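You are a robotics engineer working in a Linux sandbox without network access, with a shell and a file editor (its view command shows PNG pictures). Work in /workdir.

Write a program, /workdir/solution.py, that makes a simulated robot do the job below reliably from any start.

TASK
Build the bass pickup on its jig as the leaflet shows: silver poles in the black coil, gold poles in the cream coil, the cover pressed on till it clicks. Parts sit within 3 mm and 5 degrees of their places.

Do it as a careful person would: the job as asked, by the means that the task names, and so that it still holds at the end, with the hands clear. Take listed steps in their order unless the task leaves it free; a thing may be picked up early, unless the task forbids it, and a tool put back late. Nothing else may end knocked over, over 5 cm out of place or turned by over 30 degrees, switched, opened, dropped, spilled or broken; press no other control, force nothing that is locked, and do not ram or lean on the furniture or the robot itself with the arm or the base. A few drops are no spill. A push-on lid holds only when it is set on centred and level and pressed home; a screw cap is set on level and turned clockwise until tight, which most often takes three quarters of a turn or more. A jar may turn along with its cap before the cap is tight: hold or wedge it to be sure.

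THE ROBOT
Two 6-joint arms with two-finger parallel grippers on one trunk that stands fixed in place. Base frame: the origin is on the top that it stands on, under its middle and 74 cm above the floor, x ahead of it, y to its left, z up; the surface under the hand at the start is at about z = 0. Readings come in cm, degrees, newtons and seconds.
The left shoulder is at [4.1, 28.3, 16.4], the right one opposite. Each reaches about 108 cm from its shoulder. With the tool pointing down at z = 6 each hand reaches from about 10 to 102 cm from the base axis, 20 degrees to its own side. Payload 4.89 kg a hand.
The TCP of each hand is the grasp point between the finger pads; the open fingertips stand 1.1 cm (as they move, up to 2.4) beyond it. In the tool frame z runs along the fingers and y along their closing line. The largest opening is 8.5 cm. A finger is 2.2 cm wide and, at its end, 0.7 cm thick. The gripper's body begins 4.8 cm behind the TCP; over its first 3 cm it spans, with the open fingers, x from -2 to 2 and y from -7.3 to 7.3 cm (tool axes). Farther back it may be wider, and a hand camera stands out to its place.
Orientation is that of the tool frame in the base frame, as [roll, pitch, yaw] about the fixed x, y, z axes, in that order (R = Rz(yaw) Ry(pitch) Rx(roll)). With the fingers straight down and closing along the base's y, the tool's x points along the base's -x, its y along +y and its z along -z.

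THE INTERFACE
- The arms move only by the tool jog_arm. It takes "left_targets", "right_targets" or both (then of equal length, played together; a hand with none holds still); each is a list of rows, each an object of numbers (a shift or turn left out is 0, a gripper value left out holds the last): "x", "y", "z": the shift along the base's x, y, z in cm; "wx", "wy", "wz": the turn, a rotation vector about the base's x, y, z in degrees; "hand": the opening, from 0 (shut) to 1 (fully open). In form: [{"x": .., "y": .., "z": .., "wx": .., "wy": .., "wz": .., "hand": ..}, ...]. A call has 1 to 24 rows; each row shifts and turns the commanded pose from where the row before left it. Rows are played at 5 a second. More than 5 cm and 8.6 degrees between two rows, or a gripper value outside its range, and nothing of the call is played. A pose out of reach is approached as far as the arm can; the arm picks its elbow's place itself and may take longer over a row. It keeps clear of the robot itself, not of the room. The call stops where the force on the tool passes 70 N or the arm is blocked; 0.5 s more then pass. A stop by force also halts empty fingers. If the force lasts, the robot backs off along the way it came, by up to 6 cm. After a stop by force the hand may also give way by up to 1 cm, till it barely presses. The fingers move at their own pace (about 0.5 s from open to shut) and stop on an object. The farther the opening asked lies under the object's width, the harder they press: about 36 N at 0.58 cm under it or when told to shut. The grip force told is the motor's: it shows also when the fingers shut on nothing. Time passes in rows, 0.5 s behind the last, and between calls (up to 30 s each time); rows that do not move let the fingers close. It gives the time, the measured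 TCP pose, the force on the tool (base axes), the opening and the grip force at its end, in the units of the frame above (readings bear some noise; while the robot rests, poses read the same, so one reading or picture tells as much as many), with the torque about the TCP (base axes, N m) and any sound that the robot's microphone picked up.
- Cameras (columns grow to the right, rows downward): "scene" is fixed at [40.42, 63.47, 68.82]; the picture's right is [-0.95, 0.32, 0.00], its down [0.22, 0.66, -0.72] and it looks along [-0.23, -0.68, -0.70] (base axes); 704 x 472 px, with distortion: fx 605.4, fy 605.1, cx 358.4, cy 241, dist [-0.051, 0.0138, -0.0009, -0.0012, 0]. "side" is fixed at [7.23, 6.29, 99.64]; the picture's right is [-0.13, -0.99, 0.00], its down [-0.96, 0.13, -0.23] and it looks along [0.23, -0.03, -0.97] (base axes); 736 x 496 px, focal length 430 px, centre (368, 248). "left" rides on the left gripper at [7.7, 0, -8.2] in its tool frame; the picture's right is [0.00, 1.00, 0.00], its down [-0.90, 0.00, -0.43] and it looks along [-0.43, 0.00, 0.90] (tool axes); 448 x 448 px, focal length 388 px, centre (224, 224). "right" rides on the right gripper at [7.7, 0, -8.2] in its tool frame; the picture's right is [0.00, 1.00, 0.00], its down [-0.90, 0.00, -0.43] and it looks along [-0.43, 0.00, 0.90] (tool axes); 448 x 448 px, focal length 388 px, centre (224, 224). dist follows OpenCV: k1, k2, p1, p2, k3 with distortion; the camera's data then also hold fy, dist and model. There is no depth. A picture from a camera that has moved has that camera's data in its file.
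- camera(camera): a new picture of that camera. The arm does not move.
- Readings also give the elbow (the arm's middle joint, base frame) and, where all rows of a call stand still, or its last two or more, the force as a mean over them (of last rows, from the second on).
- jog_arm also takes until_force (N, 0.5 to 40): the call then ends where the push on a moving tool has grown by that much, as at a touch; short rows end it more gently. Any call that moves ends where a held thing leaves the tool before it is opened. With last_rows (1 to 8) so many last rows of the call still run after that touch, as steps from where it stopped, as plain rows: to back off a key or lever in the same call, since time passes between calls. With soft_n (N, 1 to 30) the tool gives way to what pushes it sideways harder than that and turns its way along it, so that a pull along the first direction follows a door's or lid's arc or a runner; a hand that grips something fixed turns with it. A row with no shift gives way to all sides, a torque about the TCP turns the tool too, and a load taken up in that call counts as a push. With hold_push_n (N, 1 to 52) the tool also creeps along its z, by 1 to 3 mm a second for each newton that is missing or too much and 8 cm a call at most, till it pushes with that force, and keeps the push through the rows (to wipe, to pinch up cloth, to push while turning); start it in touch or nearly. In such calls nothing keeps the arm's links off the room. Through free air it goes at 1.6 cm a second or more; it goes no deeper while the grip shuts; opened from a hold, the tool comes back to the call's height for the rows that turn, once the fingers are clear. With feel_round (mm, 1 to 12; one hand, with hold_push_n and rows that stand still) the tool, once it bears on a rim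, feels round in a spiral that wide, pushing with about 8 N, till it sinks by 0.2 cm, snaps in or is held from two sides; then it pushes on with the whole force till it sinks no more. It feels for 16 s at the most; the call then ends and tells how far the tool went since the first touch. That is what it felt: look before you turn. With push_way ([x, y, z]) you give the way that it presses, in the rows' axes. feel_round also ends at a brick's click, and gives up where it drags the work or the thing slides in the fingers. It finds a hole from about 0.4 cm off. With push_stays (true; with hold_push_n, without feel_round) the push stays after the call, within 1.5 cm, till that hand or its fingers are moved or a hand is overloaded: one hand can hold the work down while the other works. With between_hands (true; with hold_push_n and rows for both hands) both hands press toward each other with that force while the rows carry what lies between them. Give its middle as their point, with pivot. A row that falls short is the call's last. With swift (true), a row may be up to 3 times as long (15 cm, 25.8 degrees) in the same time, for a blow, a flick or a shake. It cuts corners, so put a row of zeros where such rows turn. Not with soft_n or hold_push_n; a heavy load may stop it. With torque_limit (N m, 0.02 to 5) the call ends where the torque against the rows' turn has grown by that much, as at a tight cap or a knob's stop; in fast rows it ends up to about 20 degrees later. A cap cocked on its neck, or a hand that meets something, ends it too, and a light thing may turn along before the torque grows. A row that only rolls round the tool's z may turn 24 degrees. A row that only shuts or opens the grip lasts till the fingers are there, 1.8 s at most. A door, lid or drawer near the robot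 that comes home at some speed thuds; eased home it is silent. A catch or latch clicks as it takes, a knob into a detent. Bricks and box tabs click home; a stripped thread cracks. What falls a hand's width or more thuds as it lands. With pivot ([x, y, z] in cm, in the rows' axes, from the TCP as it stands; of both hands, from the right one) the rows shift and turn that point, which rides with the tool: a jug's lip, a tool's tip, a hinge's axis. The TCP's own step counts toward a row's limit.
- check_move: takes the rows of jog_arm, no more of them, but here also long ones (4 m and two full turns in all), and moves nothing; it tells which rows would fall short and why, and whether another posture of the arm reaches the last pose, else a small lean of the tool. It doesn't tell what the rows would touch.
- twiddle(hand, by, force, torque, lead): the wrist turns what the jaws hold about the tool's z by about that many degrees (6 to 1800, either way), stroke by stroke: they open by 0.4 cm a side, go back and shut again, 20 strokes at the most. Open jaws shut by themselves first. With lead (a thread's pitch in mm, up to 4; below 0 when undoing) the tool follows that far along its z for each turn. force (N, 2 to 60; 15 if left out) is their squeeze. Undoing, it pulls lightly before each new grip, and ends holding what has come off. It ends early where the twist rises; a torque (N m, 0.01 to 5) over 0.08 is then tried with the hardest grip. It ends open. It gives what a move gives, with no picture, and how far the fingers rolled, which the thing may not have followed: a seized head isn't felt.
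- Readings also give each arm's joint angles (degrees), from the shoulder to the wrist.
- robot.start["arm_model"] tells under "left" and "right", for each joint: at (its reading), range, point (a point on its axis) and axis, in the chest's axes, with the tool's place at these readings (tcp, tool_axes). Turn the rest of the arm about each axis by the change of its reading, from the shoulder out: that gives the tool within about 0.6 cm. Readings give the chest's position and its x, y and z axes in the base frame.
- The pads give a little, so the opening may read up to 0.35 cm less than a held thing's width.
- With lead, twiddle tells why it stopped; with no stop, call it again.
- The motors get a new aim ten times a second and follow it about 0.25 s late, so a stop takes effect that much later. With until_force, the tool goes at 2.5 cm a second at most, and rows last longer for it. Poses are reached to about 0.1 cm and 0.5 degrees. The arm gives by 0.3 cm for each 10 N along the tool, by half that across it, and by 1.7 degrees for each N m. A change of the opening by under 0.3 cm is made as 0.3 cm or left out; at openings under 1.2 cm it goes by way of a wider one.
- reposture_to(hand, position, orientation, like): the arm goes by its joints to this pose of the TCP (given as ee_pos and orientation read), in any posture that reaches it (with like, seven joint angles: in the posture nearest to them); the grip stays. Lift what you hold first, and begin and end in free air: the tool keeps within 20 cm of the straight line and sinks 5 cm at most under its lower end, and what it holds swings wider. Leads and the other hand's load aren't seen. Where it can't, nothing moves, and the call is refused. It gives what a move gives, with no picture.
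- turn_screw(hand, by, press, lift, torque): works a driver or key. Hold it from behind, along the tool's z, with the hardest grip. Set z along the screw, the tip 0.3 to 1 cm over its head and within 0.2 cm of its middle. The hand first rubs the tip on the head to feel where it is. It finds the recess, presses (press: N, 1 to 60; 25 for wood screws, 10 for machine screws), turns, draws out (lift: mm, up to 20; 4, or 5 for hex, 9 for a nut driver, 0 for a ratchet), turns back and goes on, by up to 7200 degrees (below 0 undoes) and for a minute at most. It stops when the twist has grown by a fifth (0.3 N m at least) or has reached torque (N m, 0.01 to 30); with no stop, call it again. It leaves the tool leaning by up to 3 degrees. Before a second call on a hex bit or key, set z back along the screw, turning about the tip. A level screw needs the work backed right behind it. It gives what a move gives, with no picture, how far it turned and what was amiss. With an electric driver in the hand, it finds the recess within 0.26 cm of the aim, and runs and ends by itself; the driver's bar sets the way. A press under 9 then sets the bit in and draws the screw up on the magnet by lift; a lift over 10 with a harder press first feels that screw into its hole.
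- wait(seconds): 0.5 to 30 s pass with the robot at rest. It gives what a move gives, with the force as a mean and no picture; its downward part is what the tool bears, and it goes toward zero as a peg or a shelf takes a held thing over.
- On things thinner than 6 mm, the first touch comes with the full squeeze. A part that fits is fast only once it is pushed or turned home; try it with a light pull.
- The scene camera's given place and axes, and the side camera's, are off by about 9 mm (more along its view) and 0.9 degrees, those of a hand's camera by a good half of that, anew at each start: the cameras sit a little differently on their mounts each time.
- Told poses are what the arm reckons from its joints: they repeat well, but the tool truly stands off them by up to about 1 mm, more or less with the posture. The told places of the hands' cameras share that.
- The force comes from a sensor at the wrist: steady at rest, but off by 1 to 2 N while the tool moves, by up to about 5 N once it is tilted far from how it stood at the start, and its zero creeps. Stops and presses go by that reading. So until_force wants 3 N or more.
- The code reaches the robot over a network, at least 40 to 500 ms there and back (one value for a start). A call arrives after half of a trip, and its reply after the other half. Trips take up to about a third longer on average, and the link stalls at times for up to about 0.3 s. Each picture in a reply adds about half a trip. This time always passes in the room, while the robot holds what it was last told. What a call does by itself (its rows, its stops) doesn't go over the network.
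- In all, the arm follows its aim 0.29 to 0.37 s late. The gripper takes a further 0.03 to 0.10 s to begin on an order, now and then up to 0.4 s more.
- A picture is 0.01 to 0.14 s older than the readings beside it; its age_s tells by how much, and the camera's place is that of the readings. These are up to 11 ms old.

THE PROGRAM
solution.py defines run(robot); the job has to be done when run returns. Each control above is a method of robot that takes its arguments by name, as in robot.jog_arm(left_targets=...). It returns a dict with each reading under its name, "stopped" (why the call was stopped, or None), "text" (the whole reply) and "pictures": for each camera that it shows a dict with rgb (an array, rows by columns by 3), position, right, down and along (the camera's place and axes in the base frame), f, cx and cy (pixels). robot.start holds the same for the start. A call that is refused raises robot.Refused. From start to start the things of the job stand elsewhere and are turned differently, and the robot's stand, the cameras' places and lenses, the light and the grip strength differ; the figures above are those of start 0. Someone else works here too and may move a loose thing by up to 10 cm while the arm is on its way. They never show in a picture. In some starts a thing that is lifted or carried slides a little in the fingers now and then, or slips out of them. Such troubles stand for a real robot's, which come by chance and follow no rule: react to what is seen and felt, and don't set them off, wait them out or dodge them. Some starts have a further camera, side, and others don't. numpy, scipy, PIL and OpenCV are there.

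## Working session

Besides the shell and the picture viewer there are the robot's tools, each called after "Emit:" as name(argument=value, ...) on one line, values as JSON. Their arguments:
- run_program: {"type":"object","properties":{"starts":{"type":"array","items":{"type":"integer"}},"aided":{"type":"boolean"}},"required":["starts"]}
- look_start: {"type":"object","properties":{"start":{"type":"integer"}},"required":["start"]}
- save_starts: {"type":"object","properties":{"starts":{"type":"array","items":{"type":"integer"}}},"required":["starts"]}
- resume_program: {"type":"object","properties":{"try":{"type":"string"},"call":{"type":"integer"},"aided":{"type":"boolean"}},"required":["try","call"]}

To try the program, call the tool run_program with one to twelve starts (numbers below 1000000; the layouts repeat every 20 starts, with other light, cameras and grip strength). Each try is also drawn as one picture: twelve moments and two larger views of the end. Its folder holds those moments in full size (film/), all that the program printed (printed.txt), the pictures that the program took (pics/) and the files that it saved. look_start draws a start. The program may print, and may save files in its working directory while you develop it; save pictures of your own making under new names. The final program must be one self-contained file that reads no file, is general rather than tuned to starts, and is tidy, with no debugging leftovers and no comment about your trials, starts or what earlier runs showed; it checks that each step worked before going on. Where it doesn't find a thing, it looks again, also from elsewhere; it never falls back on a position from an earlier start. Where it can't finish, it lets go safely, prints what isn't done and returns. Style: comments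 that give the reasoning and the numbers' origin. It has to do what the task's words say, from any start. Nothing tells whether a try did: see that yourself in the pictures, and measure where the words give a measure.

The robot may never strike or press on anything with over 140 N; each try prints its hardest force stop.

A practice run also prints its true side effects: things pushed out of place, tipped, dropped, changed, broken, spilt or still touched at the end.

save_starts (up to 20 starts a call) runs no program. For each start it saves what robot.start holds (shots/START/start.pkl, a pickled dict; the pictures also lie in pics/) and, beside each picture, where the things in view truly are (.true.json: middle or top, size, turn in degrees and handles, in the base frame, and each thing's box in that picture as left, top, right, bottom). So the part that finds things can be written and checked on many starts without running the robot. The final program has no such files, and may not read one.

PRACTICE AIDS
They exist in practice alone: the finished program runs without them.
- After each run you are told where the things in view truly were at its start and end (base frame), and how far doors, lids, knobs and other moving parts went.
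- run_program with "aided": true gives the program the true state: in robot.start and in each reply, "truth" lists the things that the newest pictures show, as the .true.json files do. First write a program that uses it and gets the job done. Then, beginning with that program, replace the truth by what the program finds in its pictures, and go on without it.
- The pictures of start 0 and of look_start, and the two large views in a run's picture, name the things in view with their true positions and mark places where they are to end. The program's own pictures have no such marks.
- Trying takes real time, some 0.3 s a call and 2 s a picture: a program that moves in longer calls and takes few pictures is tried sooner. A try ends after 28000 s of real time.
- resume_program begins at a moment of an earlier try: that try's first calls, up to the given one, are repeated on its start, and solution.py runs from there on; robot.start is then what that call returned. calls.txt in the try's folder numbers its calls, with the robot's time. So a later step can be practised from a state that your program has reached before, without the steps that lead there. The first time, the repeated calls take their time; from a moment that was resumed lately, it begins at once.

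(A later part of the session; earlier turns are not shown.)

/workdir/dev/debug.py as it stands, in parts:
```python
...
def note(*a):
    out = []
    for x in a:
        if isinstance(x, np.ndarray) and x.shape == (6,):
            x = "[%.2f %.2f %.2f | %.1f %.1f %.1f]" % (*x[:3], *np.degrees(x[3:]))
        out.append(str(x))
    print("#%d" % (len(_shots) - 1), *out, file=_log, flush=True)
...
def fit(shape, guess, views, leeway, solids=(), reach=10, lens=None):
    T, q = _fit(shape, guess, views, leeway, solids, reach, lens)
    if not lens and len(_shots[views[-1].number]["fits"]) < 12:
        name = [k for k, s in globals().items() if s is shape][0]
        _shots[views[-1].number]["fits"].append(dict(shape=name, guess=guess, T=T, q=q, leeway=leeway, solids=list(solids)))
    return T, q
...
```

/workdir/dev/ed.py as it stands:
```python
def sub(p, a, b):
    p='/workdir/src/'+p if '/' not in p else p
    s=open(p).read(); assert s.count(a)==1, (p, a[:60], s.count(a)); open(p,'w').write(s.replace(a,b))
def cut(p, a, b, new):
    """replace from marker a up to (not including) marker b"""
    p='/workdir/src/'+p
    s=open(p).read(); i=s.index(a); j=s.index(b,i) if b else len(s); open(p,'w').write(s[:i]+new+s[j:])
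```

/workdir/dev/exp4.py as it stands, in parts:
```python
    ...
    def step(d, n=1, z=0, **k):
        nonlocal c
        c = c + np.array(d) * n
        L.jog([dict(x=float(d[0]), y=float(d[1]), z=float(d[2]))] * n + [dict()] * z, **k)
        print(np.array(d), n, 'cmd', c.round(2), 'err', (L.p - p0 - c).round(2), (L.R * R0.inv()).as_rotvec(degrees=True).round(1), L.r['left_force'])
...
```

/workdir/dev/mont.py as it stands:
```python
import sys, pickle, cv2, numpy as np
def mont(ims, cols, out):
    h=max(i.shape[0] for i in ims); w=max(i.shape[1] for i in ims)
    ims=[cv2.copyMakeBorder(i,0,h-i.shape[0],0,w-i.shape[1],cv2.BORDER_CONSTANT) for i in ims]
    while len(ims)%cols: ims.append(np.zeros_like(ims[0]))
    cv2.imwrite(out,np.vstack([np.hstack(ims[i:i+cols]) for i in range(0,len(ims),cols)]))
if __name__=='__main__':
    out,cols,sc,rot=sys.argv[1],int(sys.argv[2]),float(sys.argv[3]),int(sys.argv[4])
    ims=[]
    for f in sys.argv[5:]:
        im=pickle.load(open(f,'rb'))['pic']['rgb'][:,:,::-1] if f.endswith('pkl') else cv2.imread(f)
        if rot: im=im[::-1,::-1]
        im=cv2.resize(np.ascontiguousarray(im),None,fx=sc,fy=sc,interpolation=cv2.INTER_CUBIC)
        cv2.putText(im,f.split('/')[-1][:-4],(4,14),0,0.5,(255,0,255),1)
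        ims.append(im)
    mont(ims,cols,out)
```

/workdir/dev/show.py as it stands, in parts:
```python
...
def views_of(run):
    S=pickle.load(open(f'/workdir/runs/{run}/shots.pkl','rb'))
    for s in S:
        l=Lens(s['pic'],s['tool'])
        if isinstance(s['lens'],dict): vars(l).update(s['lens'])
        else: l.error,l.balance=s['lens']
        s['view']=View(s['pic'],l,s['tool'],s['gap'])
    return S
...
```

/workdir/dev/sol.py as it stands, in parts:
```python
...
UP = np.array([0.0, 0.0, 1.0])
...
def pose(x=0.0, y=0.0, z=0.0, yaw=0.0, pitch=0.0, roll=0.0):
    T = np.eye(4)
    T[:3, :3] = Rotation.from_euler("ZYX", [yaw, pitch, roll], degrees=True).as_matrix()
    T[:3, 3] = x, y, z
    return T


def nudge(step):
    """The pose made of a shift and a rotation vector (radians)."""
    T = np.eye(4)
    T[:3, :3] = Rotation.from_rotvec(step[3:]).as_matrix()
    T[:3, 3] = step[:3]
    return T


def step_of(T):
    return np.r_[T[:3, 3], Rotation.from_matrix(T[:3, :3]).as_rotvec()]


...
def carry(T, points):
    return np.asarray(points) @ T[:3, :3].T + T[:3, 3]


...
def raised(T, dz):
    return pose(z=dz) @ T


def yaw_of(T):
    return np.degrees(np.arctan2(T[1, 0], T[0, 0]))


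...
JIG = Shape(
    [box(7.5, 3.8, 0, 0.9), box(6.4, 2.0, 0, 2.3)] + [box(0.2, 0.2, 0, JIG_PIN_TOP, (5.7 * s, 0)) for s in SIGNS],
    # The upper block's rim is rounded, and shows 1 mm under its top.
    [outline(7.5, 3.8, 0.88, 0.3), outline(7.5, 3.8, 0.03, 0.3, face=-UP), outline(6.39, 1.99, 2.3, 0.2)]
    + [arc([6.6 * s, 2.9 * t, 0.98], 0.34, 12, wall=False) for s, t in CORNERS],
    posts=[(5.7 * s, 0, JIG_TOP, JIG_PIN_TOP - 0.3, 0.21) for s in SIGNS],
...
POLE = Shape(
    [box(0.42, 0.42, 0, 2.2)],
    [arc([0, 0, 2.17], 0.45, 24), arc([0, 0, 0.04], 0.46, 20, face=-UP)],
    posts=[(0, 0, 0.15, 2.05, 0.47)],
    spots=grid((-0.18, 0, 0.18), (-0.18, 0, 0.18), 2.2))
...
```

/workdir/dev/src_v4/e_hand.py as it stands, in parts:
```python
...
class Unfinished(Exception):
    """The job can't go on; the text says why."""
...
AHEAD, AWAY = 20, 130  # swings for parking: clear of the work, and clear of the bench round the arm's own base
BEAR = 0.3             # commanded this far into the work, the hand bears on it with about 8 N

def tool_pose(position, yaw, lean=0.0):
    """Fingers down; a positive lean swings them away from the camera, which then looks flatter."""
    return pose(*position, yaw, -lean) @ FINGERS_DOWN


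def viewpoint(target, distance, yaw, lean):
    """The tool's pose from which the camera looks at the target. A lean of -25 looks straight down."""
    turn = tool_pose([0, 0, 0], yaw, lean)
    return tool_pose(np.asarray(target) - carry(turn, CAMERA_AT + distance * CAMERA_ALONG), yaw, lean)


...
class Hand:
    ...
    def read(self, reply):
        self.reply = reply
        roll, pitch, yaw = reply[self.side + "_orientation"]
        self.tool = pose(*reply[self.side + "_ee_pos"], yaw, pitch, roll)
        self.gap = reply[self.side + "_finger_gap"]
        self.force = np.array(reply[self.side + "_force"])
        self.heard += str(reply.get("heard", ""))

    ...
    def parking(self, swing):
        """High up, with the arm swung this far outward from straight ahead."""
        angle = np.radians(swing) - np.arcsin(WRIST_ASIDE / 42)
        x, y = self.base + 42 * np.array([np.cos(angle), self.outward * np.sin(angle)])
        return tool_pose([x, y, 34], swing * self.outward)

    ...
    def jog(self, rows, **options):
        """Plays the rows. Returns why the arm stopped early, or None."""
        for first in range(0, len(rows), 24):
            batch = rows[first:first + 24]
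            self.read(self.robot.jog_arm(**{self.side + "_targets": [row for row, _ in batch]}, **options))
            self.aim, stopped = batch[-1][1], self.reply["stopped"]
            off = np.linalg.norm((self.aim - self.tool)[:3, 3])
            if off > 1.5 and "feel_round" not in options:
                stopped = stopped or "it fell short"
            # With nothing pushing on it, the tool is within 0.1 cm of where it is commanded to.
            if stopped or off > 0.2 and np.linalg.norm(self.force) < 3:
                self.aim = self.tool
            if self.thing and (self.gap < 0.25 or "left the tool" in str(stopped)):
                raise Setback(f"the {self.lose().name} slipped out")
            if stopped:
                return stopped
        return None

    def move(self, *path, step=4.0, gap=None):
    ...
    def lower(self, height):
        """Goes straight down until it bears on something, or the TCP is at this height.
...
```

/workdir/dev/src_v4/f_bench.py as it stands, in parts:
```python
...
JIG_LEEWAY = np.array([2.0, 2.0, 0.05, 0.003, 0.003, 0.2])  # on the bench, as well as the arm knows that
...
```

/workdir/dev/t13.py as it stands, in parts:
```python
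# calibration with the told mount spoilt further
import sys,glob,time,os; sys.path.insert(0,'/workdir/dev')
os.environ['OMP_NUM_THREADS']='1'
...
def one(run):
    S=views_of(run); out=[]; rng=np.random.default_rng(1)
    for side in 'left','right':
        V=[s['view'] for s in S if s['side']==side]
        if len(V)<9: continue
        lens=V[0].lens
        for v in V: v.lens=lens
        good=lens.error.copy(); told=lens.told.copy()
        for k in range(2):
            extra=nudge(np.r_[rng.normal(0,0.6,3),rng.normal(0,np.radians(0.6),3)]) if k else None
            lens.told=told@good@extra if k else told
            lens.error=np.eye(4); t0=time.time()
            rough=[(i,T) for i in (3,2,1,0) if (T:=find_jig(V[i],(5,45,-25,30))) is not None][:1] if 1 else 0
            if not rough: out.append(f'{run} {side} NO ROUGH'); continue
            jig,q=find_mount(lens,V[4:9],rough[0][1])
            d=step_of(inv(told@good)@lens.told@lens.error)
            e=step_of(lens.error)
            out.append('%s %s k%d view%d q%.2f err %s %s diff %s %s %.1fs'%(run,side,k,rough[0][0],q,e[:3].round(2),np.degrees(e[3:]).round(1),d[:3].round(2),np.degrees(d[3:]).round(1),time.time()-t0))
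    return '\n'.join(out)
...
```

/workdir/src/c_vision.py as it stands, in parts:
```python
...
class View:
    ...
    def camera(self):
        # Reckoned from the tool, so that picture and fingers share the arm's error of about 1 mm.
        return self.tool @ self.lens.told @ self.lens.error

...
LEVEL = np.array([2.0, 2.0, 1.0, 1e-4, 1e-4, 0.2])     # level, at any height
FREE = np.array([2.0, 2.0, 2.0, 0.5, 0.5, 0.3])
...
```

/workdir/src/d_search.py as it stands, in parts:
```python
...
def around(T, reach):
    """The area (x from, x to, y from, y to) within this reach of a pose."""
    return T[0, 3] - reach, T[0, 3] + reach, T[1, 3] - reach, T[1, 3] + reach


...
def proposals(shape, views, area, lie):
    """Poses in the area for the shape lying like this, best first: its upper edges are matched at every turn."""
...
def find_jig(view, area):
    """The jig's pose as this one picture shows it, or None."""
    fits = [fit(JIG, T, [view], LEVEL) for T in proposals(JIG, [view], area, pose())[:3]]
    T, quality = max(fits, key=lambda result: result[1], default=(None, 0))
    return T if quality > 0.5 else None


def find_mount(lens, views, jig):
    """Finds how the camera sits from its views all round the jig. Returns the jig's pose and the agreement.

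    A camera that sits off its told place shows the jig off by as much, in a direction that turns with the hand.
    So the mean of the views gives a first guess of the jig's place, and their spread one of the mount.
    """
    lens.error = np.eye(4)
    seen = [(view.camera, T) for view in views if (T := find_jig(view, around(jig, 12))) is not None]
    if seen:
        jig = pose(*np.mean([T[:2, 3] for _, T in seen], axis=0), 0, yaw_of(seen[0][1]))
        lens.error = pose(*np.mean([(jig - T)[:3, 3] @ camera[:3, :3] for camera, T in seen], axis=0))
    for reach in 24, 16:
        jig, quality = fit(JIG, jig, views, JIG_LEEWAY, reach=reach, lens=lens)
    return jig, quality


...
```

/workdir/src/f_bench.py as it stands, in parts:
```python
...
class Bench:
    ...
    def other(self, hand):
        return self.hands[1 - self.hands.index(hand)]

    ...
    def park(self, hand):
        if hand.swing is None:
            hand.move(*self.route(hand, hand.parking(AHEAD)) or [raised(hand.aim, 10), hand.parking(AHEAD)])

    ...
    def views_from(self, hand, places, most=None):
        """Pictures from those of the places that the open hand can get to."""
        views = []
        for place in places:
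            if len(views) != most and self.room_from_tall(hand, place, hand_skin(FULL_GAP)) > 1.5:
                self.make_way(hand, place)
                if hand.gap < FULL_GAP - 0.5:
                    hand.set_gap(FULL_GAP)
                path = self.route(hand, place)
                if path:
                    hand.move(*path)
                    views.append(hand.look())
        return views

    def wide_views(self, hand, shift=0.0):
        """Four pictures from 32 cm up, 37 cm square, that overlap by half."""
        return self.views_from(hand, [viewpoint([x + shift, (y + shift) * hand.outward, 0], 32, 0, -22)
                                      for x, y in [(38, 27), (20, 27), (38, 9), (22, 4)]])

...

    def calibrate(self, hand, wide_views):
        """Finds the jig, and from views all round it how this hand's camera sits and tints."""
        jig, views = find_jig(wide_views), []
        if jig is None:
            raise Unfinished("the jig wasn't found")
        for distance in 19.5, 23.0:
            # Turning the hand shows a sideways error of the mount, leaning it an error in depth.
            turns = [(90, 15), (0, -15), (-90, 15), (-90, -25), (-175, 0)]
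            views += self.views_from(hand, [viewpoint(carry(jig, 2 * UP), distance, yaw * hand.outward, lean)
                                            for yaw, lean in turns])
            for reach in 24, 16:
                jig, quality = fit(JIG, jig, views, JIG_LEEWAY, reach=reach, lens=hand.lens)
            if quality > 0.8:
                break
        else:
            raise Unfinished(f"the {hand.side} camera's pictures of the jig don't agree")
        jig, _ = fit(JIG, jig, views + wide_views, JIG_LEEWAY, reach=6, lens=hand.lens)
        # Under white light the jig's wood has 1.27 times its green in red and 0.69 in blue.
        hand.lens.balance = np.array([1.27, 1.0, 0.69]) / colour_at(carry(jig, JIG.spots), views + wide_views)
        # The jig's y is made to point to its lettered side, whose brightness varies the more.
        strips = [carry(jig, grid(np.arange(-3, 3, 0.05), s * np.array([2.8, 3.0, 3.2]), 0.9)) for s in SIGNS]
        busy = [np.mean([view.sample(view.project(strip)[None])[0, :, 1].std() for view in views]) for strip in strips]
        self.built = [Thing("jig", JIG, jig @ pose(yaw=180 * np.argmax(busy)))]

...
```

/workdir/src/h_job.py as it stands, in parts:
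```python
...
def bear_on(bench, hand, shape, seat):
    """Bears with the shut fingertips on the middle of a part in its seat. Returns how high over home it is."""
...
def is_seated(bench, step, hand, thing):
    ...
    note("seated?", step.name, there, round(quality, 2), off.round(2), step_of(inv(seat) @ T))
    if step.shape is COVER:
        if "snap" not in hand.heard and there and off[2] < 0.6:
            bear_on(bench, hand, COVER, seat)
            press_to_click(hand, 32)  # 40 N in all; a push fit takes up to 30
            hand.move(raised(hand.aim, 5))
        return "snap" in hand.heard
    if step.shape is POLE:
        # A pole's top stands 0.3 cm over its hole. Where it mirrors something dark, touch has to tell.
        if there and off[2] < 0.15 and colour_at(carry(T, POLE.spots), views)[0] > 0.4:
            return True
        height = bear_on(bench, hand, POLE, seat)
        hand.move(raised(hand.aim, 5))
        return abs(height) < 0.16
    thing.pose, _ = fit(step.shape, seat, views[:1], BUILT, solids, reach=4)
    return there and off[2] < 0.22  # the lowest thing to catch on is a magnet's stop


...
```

```bash
cd /workdir; cat > /tmp/e.py <<'E'
import sys; sys.path.insert(0,'/workdir/dev')
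from ed import *
cut('f_bench.py','    def calibrate(self, hand, wide_views):','        # Under white light','''    def locate_jig(self, hand, views):
        """The jig's rough pose, from one picture, the likeliest first: they don't yet agree with each other."""
        for shift in 0.0, 4.0, -4.0:
            for view in reversed(self.wide_views(hand, shift) if shift else views):
                jig = find_jig(view, (5, 45, -25, 30))
                if jig is not None:
                    return jig
        raise Unfinished("the jig wasn't found")

    def calibrate(self, hand, wide_views):
        """Finds the jig, and from views all round it how this hand's camera sits and tints."""
        rough = self.jig.pose if self.built else self.locate_jig(hand, wide_views)
        for distance in 19.5, 23.0:
            # Turning the hand shows a sideways error of the mount, leaning it an error in depth.
            turns = [(90, 15), (0, -15), (-90, 15), (-90, -25), (-175, 0)]
            views = self.views_from(hand, [viewpoint(carry(rough, 2 * UP), distance, yaw * hand.outward, lean)
                                           for yaw, lean in turns])
            jig, quality = find_mount(hand.lens, views, rough)
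            if quality > 0.8 and len(views) > 3:
                break
        else:
            raise Unfinished(f"the {hand.side} camera's pictures of the jig don't agree")
        # Only views from other places can tell a roll of the camera from a turn of the jig.
        jig, quality = fit(JIG, jig, views + wide_views, JIG_LEEWAY, reach=10, lens=hand.lens)
        note("mount", hand.side, round(quality, 2), step_of(hand.lens.error), step_of(jig))
''')
sub('f_bench.py','''        views = []
        for hand in self.hands:
            wide = self.wide_views(hand)''','''        # The hands may start just behind the leaflet's top, which is yet to be found: they rise and pass over it.
        for hand in self.hands:
            hand.move(raised(hand.aim, max(0, PARKING_HEIGHT - hand.aim[2, 3])))
            self.park(hand)
        views = []
        for hand in self.hands:
            wide = self.wide_views(hand)''')
sub('e_hand.py','''BEAR = 0.3 ''','''PARKING_HEIGHT = 34    # the fingertips are then 6 cm over the leaflet
BEAR = 0.3 ''')
sub('e_hand.py','tool_pose([x, y, 34], swing','tool_pose([x, y, PARKING_HEIGHT], swing')
sub('e_hand.py','''            if off > 1.5 and "feel_round" not in options:
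                stopped = stopped or "it fell short"
            # With nothing pushing on it, the tool is within 0.1 cm of where it is commanded to.
            if stopped or off > 0.2 and np.linalg.norm(self.force) < 3:
                self.aim = self.tool
''','''            # With nothing pushing on it, the tool is within 0.1 cm of where it is commanded to.
            if stopped or off > 0.2 and np.linalg.norm(self.force) < 3:
                self.aim = self.tool
            if off > 1.5 and "feel_round" not in options:
                stopped = stopped or "it fell short"
''')
cut('h_job.py','''        # A pole's top stands 0.3 cm over its hole.''','''    thing.pose, _ = fit(step.shape, seat''','''        # The rim of an empty hole fits the model too, but 0.2 cm lower. In doubt, touch has to tell.
        if quality > 0.7 and off[2] < 0.1:
            return True
        height = bear_on(bench, hand, POLE, seat)
        hand.move(raised(hand.aim, 5))
        return -0.24 < height < 0.16  # the coil's top is 0.3 cm lower, and all touches read about 0.06 low
''')
E
python3 /tmp/e.py; bash dev/build.sh dev/debug.py; python3 - <<'E'
s=open('/workdir/dev/t13.py').read()
s=s.replace("np.random.default_rng(1)","np.random.default_rng(abs(hash(run))%1000)").replace("range(2)","range(1,4)").replace("0.6,3),rng","0.7,3),rng").replace("radians(0.6)","radians(0.7)")
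s=s.replace("            d=step_of(","            jig,q2=fit(JIG,jig,V[:9],JIG_LEEWAY,reach=10,lens=lens)\n            d=step_of(")
s=s.replace("            out.append('%s %s k%d","            if q<.9 or abs(d[:3]).max()>.06 or abs(d[3:]).max()>.004: out.append('%s %s k%d")
open('/workdir/dev/t13.py','w').write(s)
E
time python3 dev/t13.py '016_*' '015_*' '013_*'
```

```text
013_start13 left k2 view3 q0.41 err [-0.91  0.75  1.25] [ 1.6 -0.7  1.1] diff [-0.98  1.51  0.08] [2.4 0.5 0.7] 2.9s
015_start10 right k3 view3 q0.54 err [ 0.6  -0.27 -0.41] [-0.3 -0.3  0.8] diff [ 0.46  0.88 -1.28] [-1.7 -0.8 -0.4] 2.4s
016_start100 right k1 view3 q0.98 err [ 0.52  0.65 -0.33] [-0.4  0.  -1.2] diff [0.8  0.82 0.08] [-0.  -0.1 -0.2] 2.8s
016_start100 right k2 view3 q0.98 err [0.9  1.17 0.26] [ 0.6  0.5 -1.2] diff [0.8  0.82 0.08] [-0.  -0.1 -0.2] 2.9s
016_start100 right k3 view3 q0.46 err [1.1  1.97 0.25] [ 1.2 -0.9 -0.5] diff [-0.13  0.24  0.02] [ 0.8  0.1 -0.4] 3.0s
016_start101 left k3 view3 q0.69 err [-0.67  0.89  0.5 ] [1.4 1.3 0.8] diff [ 0.03  1.27 -1.42] [ 1.8 -0.1  0.6] 2.9s
real	4m16.947s
user	8m6.910s
sys	0m15.129s
```

```bash
cd /workdir; cat > /tmp/e.py <<'E'
import sys; sys.path.insert(0,'/workdir/dev')
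from ed import *
cut('d_search.py','    A camera that sits off its told','    for reach in 24, 16:','''    A camera that sits off its told place shows the jig off by as much, in a direction that turns with the hand.
    That gives a first guess of the jig's place and the camera's shift, which the edges then refine.
    """
    lens.error = np.eye(4)
    seen = [(view.camera[:3, :3], T) for view in views if (T := find_jig(view, around(jig, 12))) is not None]
    if len(seen) > 2:
        slopes = np.vstack([np.c_[np.eye(3, 2), -axes] for axes, _ in seen])
        x, y, *shift = np.linalg.lstsq(slopes, np.concatenate([T[:3, 3] for _, T in seen]), rcond=None)[0]
        jig, lens.error = pose(x, y, 0, yaw_of(seen[0][1])), pose(*shift)
''')
E
python3 /tmp/e.py; bash dev/build.sh dev/debug.py; sed -i 's/abs(hash(run))%1000/int(run.split("start")[1])/' dev/t13.py; sed -i "s/for k in range(1,4):/for k in range(1,3):/; s/0.7,3),rng/0.8,3),rng/; s/%.1fs'%(run/%s'%(run/; s/,time.time()-t0))/,step_of(extra).round(2)))/" dev/t13.py; time python3 dev/t13.py '016_*' '015_*' '013_*'
```

```text
013_start13 left k1 view3 q0.33 err [ 0.33  0.13 -0.13] [-0.3 -0.7 -0.4] diff [ 1.79 -2.33  0.63] [-0.3  0.2 -0.1] [ 1.46 -2.46  0.77  0.    0.02  0.  ]
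015_start13 left k1 view3 q0.35 err [ 0.46 -0.04 -0.08] [-0.4 -0.7 -0.4] diff [ 1.92 -2.5   0.68] [-0.3  0.2 -0.1] [ 1.46 -2.46  0.77  0.    0.02  0.  ]
015_start6 left k1 view3 q0.65 err [-0.65 -0.4   0.02] [ 1.1 -0.5 -0.9] diff [ 0.2   1.01 -2.02] [1.  0.2 0.1] [ 0.84  1.42 -2.04 -0.    0.01  0.02]
016_start100 right k1 view3 q0.98 err [ 0.77 -0.58  1.15] [-0.3  0.4 -0.2] diff [0.8  0.82 0.08] [-0.  -0.1 -0.2] [ 0.04  1.4  -1.07  0.   -0.01 -0.  ]
016_start100 right k2 view3 q0.98 err [0.4  2.34 0.92] [0.9 0.1 0.3] diff [0.8  0.81 0.08] [-0.1 -0.  -0.2] [ 0.38 -1.54 -0.79 -0.02 -0.   -0.01]
016_start101 left k1 view3 q0.41 err [-0.52  0.41  0.04] [-0.8  0.5 -0.3] diff [-1.15 -1.22  0.53] [-0.2  0.2 -0. ] [-0.63 -1.63  0.48  0.01 -0.    0.  ]
016_start102 left k2 view3 q0.78 err [ 0.05 -0.79  1.39] [-1.3 -1.4  1. ] diff [ 0.03  0.13 -0.19] [ 0.2 -0.1  0. ] [-0.04  0.95 -1.55  0.03  0.02 -0.02]
016_start108 left k1 view3 q0.46 err [-0.87 -0.71 -0.03] [ 0.2 -0.5 -1. ] diff [ 1.48 -0.68  1.6 ] [-0.6 -0.  -0.3] [ 2.34  0.04  1.61 -0.01  0.01  0.01]
real	2m41.626s
user	5m5.824s
sys	0m11.166s
```

```bash
cd /workdir; cat > /tmp/t.py <<'E'
import sys; sys.path.insert(0,'/workdir/dev')
from show import *
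for run,ex in [('016_start101',[-0.63,-1.63,0.48,0.01,0,0]),('016_start102',[-0.04,0.95,-1.55,0.03,0.02,-0.02]),('015_start6',[0.84,1.42,-2.04,0,0.01,0.02])]:
    S=views_of(run); V=[s['view'] for s in S if s['side']=='left']
    lens=V[0].lens
    for v in V: v.lens=lens
    lens.told=lens.told@lens.error@nudge(np.array(ex)); lens.error=np.eye(4)
    r=find_jig(V[3],(5,45,-25,30)); print(run,r[:3,3].round(1))
    for v in V[4:9]:
        P=proposals(JIG,[v],around(r,12),pose())[:3]
        print([ (T[:3,3].round(1).tolist(),round(q,2)) for T,q in [fit(JIG,T,[v],LEVEL) for T in P]], [round(fit(JIG,T,[v],LEVEL,reach=24)[1],2) for T in P])
E
python3 /tmp/t.py
```

```text
016_start101 [27.9 -2.6 -0.6]
[([30.2, -3.4, -0.4], np.float64(0.43)), ([30.1, -5.2, 0.2], np.float64(0.34)), ([32.2, -3.5, -0.2], np.float64(0.27))] [np.float64(0.99), np.float64(0.32), np.float64(0.32)]
[([28.1, -2.6, -0.7], np.float64(0.98)), ([28.1, -5.5, -0.7], np.float64(0.57)), ([28.1, -5.5, -0.7], np.float64(0.57))] [np.float64(0.98), np.float64(0.57), np.float64(0.57)]
[([29.4, -0.2, -0.4], np.float64(0.37)), ([29.4, -1.9, -0.5], np.float64(0.3)), ([27.3, -0.5, 0.4], np.float64(0.32))] [np.float64(0.7), np.float64(0.69), np.float64(0.36)]
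[([29.2, -0.1, -0.4], np.float64(0.95)), ([29.2, -2.9, -0.4], np.float64(0.57)), ([29.2, -3.9, -0.4], np.float64(0.57))] [np.float64(0.95), np.float64(0.56), np.float64(0.57)]
[([31.5, -1.4, -0.6], np.float64(0.45)), ([31.5, -0.9, -0.5], np.float64(0.4)), ([31.5, -3.7, -0.1], np.float64(0.33))] [np.float64(0.94), np.float64(0.94), np.float64(0.41)]
016_start102 [24.8  3.7  1.4]
[([24.8, 2.7, 0.1], np.float64(0.42)), ([24.7, 4.0, -0.0], np.float64(0.36)), ([24.7, 4.0, -0.1], np.float64(0.36))] [np.float64(0.75), np.float64(0.38), np.float64(0.35)]
[([25.4, 2.8, -0.2], np.float64(0.4)), ([19.1, 3.0, 0.9], np.float64(0.51)), ([26.8, 3.5, -0.2], np.float64(0.44))] [np.float64(0.93), np.float64(0.52), np.float64(0.44)]
[([25.4, 3.2, 0.2], np.float64(0.46)), ([24.9, 3.3, 0.5], np.float64(0.39)), ([25.4, 1.8, -0.1], np.float64(0.3))] [np.float64(0.73), np.float64(0.73), np.float64(0.42)]
[([25.2, 2.6, 0.5], np.float64(0.34)), ([25.1, 3.0, 0.9], np.float64(0.57)), ([25.2, 2.8, -0.0], np.float64(0.29))] [np.float64(0.71), np.float64(0.71), np.float64(0.77)]
[([24.9, 3.3, 0.1], np.float64(0.56)), ([24.9, 2.0, 0.1], np.float64(0.58)), ([24.9, -1.1, 0.0], np.float64(0.45))] [np.float64(0.46), np.float64(0.51), np.float64(0.43)]
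015_start6 [26.2  9.1  2.2]
[([23.1, 8.4, -0.1], np.float64(0.43)), ([22.5, 10.1, -0.0], np.float64(0.34)), ([24.1, 8.2, 0.9], np.float64(0.45))] [np.float64(0.46), np.float64(0.38), np.float64(0.45)]
[([26.6, 8.3, 0.2], np.float64(0.48)), ([20.1, 9.6, 1.3], np.float64(0.42)), ([25.0, 8.4, 0.4], np.float64(0.4))] [np.float64(0.46), np.float64(0.29), np.float64(0.48)]
[([25.0, 7.7, -1.0], np.float64(0.24)), ([26.7, 7.6, -0.4], np.float64(0.41)), ([25.2, 5.1, 0.3], np.float64(0.24))] [np.float64(0.62), np.float64(0.62), np.float64(0.42)]
[([26.3, 5.8, 0.1], np.float64(0.39)), ([26.3, 7.3, 0.3], np.float64(0.41)), ([25.6, 7.2, 0.4], np.float64(0.41))] [np.float64(0.41), np.float64(0.41), np.float64(0.41)]
[([24.0, 7.8, -0.3], np.float64(0.53)), ([23.9, 5.5, -0.3], np.float64(0.57)), ([23.1, 7.6, 0.2], np.float64(0.38))] [np.float64(0.53), np.float64(0.52), np.float64(0.52)]
```

```bash
cd /workdir; python3 - <<'E'
import sys; sys.path.insert(0,'/workdir/dev')
from ed import *
sub('d_search.py','fits = [fit(JIG, T, [view], LEVEL) for T in','fits = [fit(JIG, T, [view], FREE, reach=24) for T in')
sub('d_search.py','return T if quality > 0.5 else None','return pose(*T[:3, 3], yaw_of(T)) if quality > 0.65 else None')
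E
bash dev/build.sh dev/debug.py; time python3 dev/t13.py '016_*' '015_*' '013_*'
```

```text
015_start13 left k1 view3 q0.37 err [ 0.48 -0.07 -0.04] [-0.4 -0.7 -0.4] diff [ 1.94 -2.53  0.72] [-0.4  0.2 -0.1] [ 1.46 -2.46  0.77  0.    0.02  0.  ]
015_start6 left k1 view3 q0.65 err [-0.65 -0.39  0.01] [ 1.1 -0.5 -0.9] diff [ 0.2   1.02 -2.03] [1.  0.2 0.1] [ 0.84  1.42 -2.04 -0.    0.01  0.02]
016_start100 right k1 view3 q0.98 err [ 0.77 -0.58  1.15] [-0.3  0.4 -0.2] diff [0.8  0.82 0.08] [-0.  -0.1 -0.2] [ 0.04  1.4  -1.07  0.   -0.01 -0.  ]
016_start100 right k2 view3 q0.98 err [0.4  2.34 0.92] [0.9 0.1 0.3] diff [0.8  0.81 0.08] [-0.1 -0.  -0.2] [ 0.38 -1.54 -0.79 -0.02 -0.   -0.01]
016_start102 left k2 view3 q0.78 err [ 0.07 -0.71  1.24] [-1.2 -1.5  1.1] diff [ 0.06  0.21 -0.33] [ 0.3 -0.2  0.1] [-0.04  0.95 -1.55  0.03  0.02 -0.02]
real	3m30.914s
user	6m42.199s
sys	0m10.586s
```

```bash
cd /workdir; cat > dev/sum.py <<'E'
# summary of the notes of a batch: anything out of the ordinary
import sys,glob,re
for p in sorted(glob.glob('/workdir/runs/'+sys.argv[1]+'_*/notes.txt')):
    out=[];step=''
    for l in open(p):
        w=l.split()
        if len(w)<2: continue
        if w[1]=='=====': step=' '.join(w[2:])
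        odd=(w[1] in('SETBACK','felt','bear','slid','no','put','askew') and not (w[1]=='askew' and not step)) or (w[1]=='mount' and float(w[3])<0.9) \
            or (w[1]=='seated?' and (' False' in l or ' None' in l) and 'pole' not in l) or (w[1] in('held','jig') and float(w[2])<0.62)
        if odd: out.append('   '+step[:12]+' '+l.strip()[:110])
    print(p.split('/')[-2]); print('\n'.join(out[:int(sys.argv[2]) if len(sys.argv)>2 else 14])) if out else 0
E
python3 dev/sum.py 016
```

```text
016_start100
016_start101
   gold pole #63 bear -0.05 [-2.3 -1.4  7.9]
   gold pole #67 bear -0.18 [-1.   0.9  8.4]
   gold pole #73 felt 1.26 [-0.9  0.3  8.1] [0.75 0.03 -1.88 | -0.0 -0.2 0.2]
   gold pole #74 felt 1.22 [-0.1  0.6  7.5] [0.62 0.09 -1.87 | -0.1 0.2 -0.3]
   gold pole #74 SETBACK the gold pole doesn't go in
   gold pole #74 put down gold pole 0 11.939964291649176 [39.  -2.6  3.8]
   gold pole #80 felt 1.51 [-1.6 -1.   7.3] [0.12 -0.31 -1.97 | 0.4 -0.3 0.1]
   gold pole #81 held 0.52 [-0.00 0.04 0.00 | -0.0 -0.0 -0.0]
   gold pole #81 felt 1.43 [-0.9 -0.6  7.2] [-0.02 -0.39 -1.89 | -0.3 0.4 -0.2]
   gold pole #81 SETBACK the gold pole doesn't go in
   gold pole #81 put down gold pole 0 0.11486253002402691 [39.  -9.   3.9]
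   gold pole #87 felt 1.47 [-1.2 -0.9  7.4] [0.03 -0.32 -1.91 | 0.3 -0.3 0.1]
   gold pole #88 held 0.45 [0.01 -0.00 0.00 | -0.3 0.0 -0.0]
   gold pole #88 SETBACK the gold pole has shifted in the fingers
016_start102
016_start103
   magnet #30 held 0.56 [-0.01 0.02 0.00 | -0.1 0.0 0.0]
   magnet #30 slid 0.75 [-0.19 0.06 -0.20 | -0.1 11.1 0.2]
   magnet #31 held 0.56 [0.00 -0.01 0.00 | -0.0 -0.0 0.1]
   magnet #31 slid 0.67 [0.19 -0.02 0.08 | -0.1 -6.6 0.2]
   magnet #32 held 0.59 [0.00 0.00 0.00 | -0.1 0.0 0.1]
016_start104
   black coil #34 SETBACK the black coil slipped out
016_start105
016_start106
   black coil #34 SETBACK the black coil isn't where it was
016_start107
016_start108
   black coil #34 SETBACK the black coil slipped out
   black coil #40 jig 0.58 [-0.36 -0.01 -0.01 | 0.0 -0.0 0.0]
   cream coil #44 SETBACK the cream coil isn't where it was
   gold pole #78 SETBACK the gold pole slipped out
   gold pole #86 put down gold pole 0 0.140678904478591 [33.   9.   3.9]
016_start109
   silver pole #43 SETBACK the silver pole isn't where it was
   gold pole #79 bear -0.11 [-0.3  1.3  7.9]
   cover #82 felt 0.07 [-2.  -2.7  6.2] [-0.25 -0.03 -0.03 | 0.5 0.9 -0.3]
```

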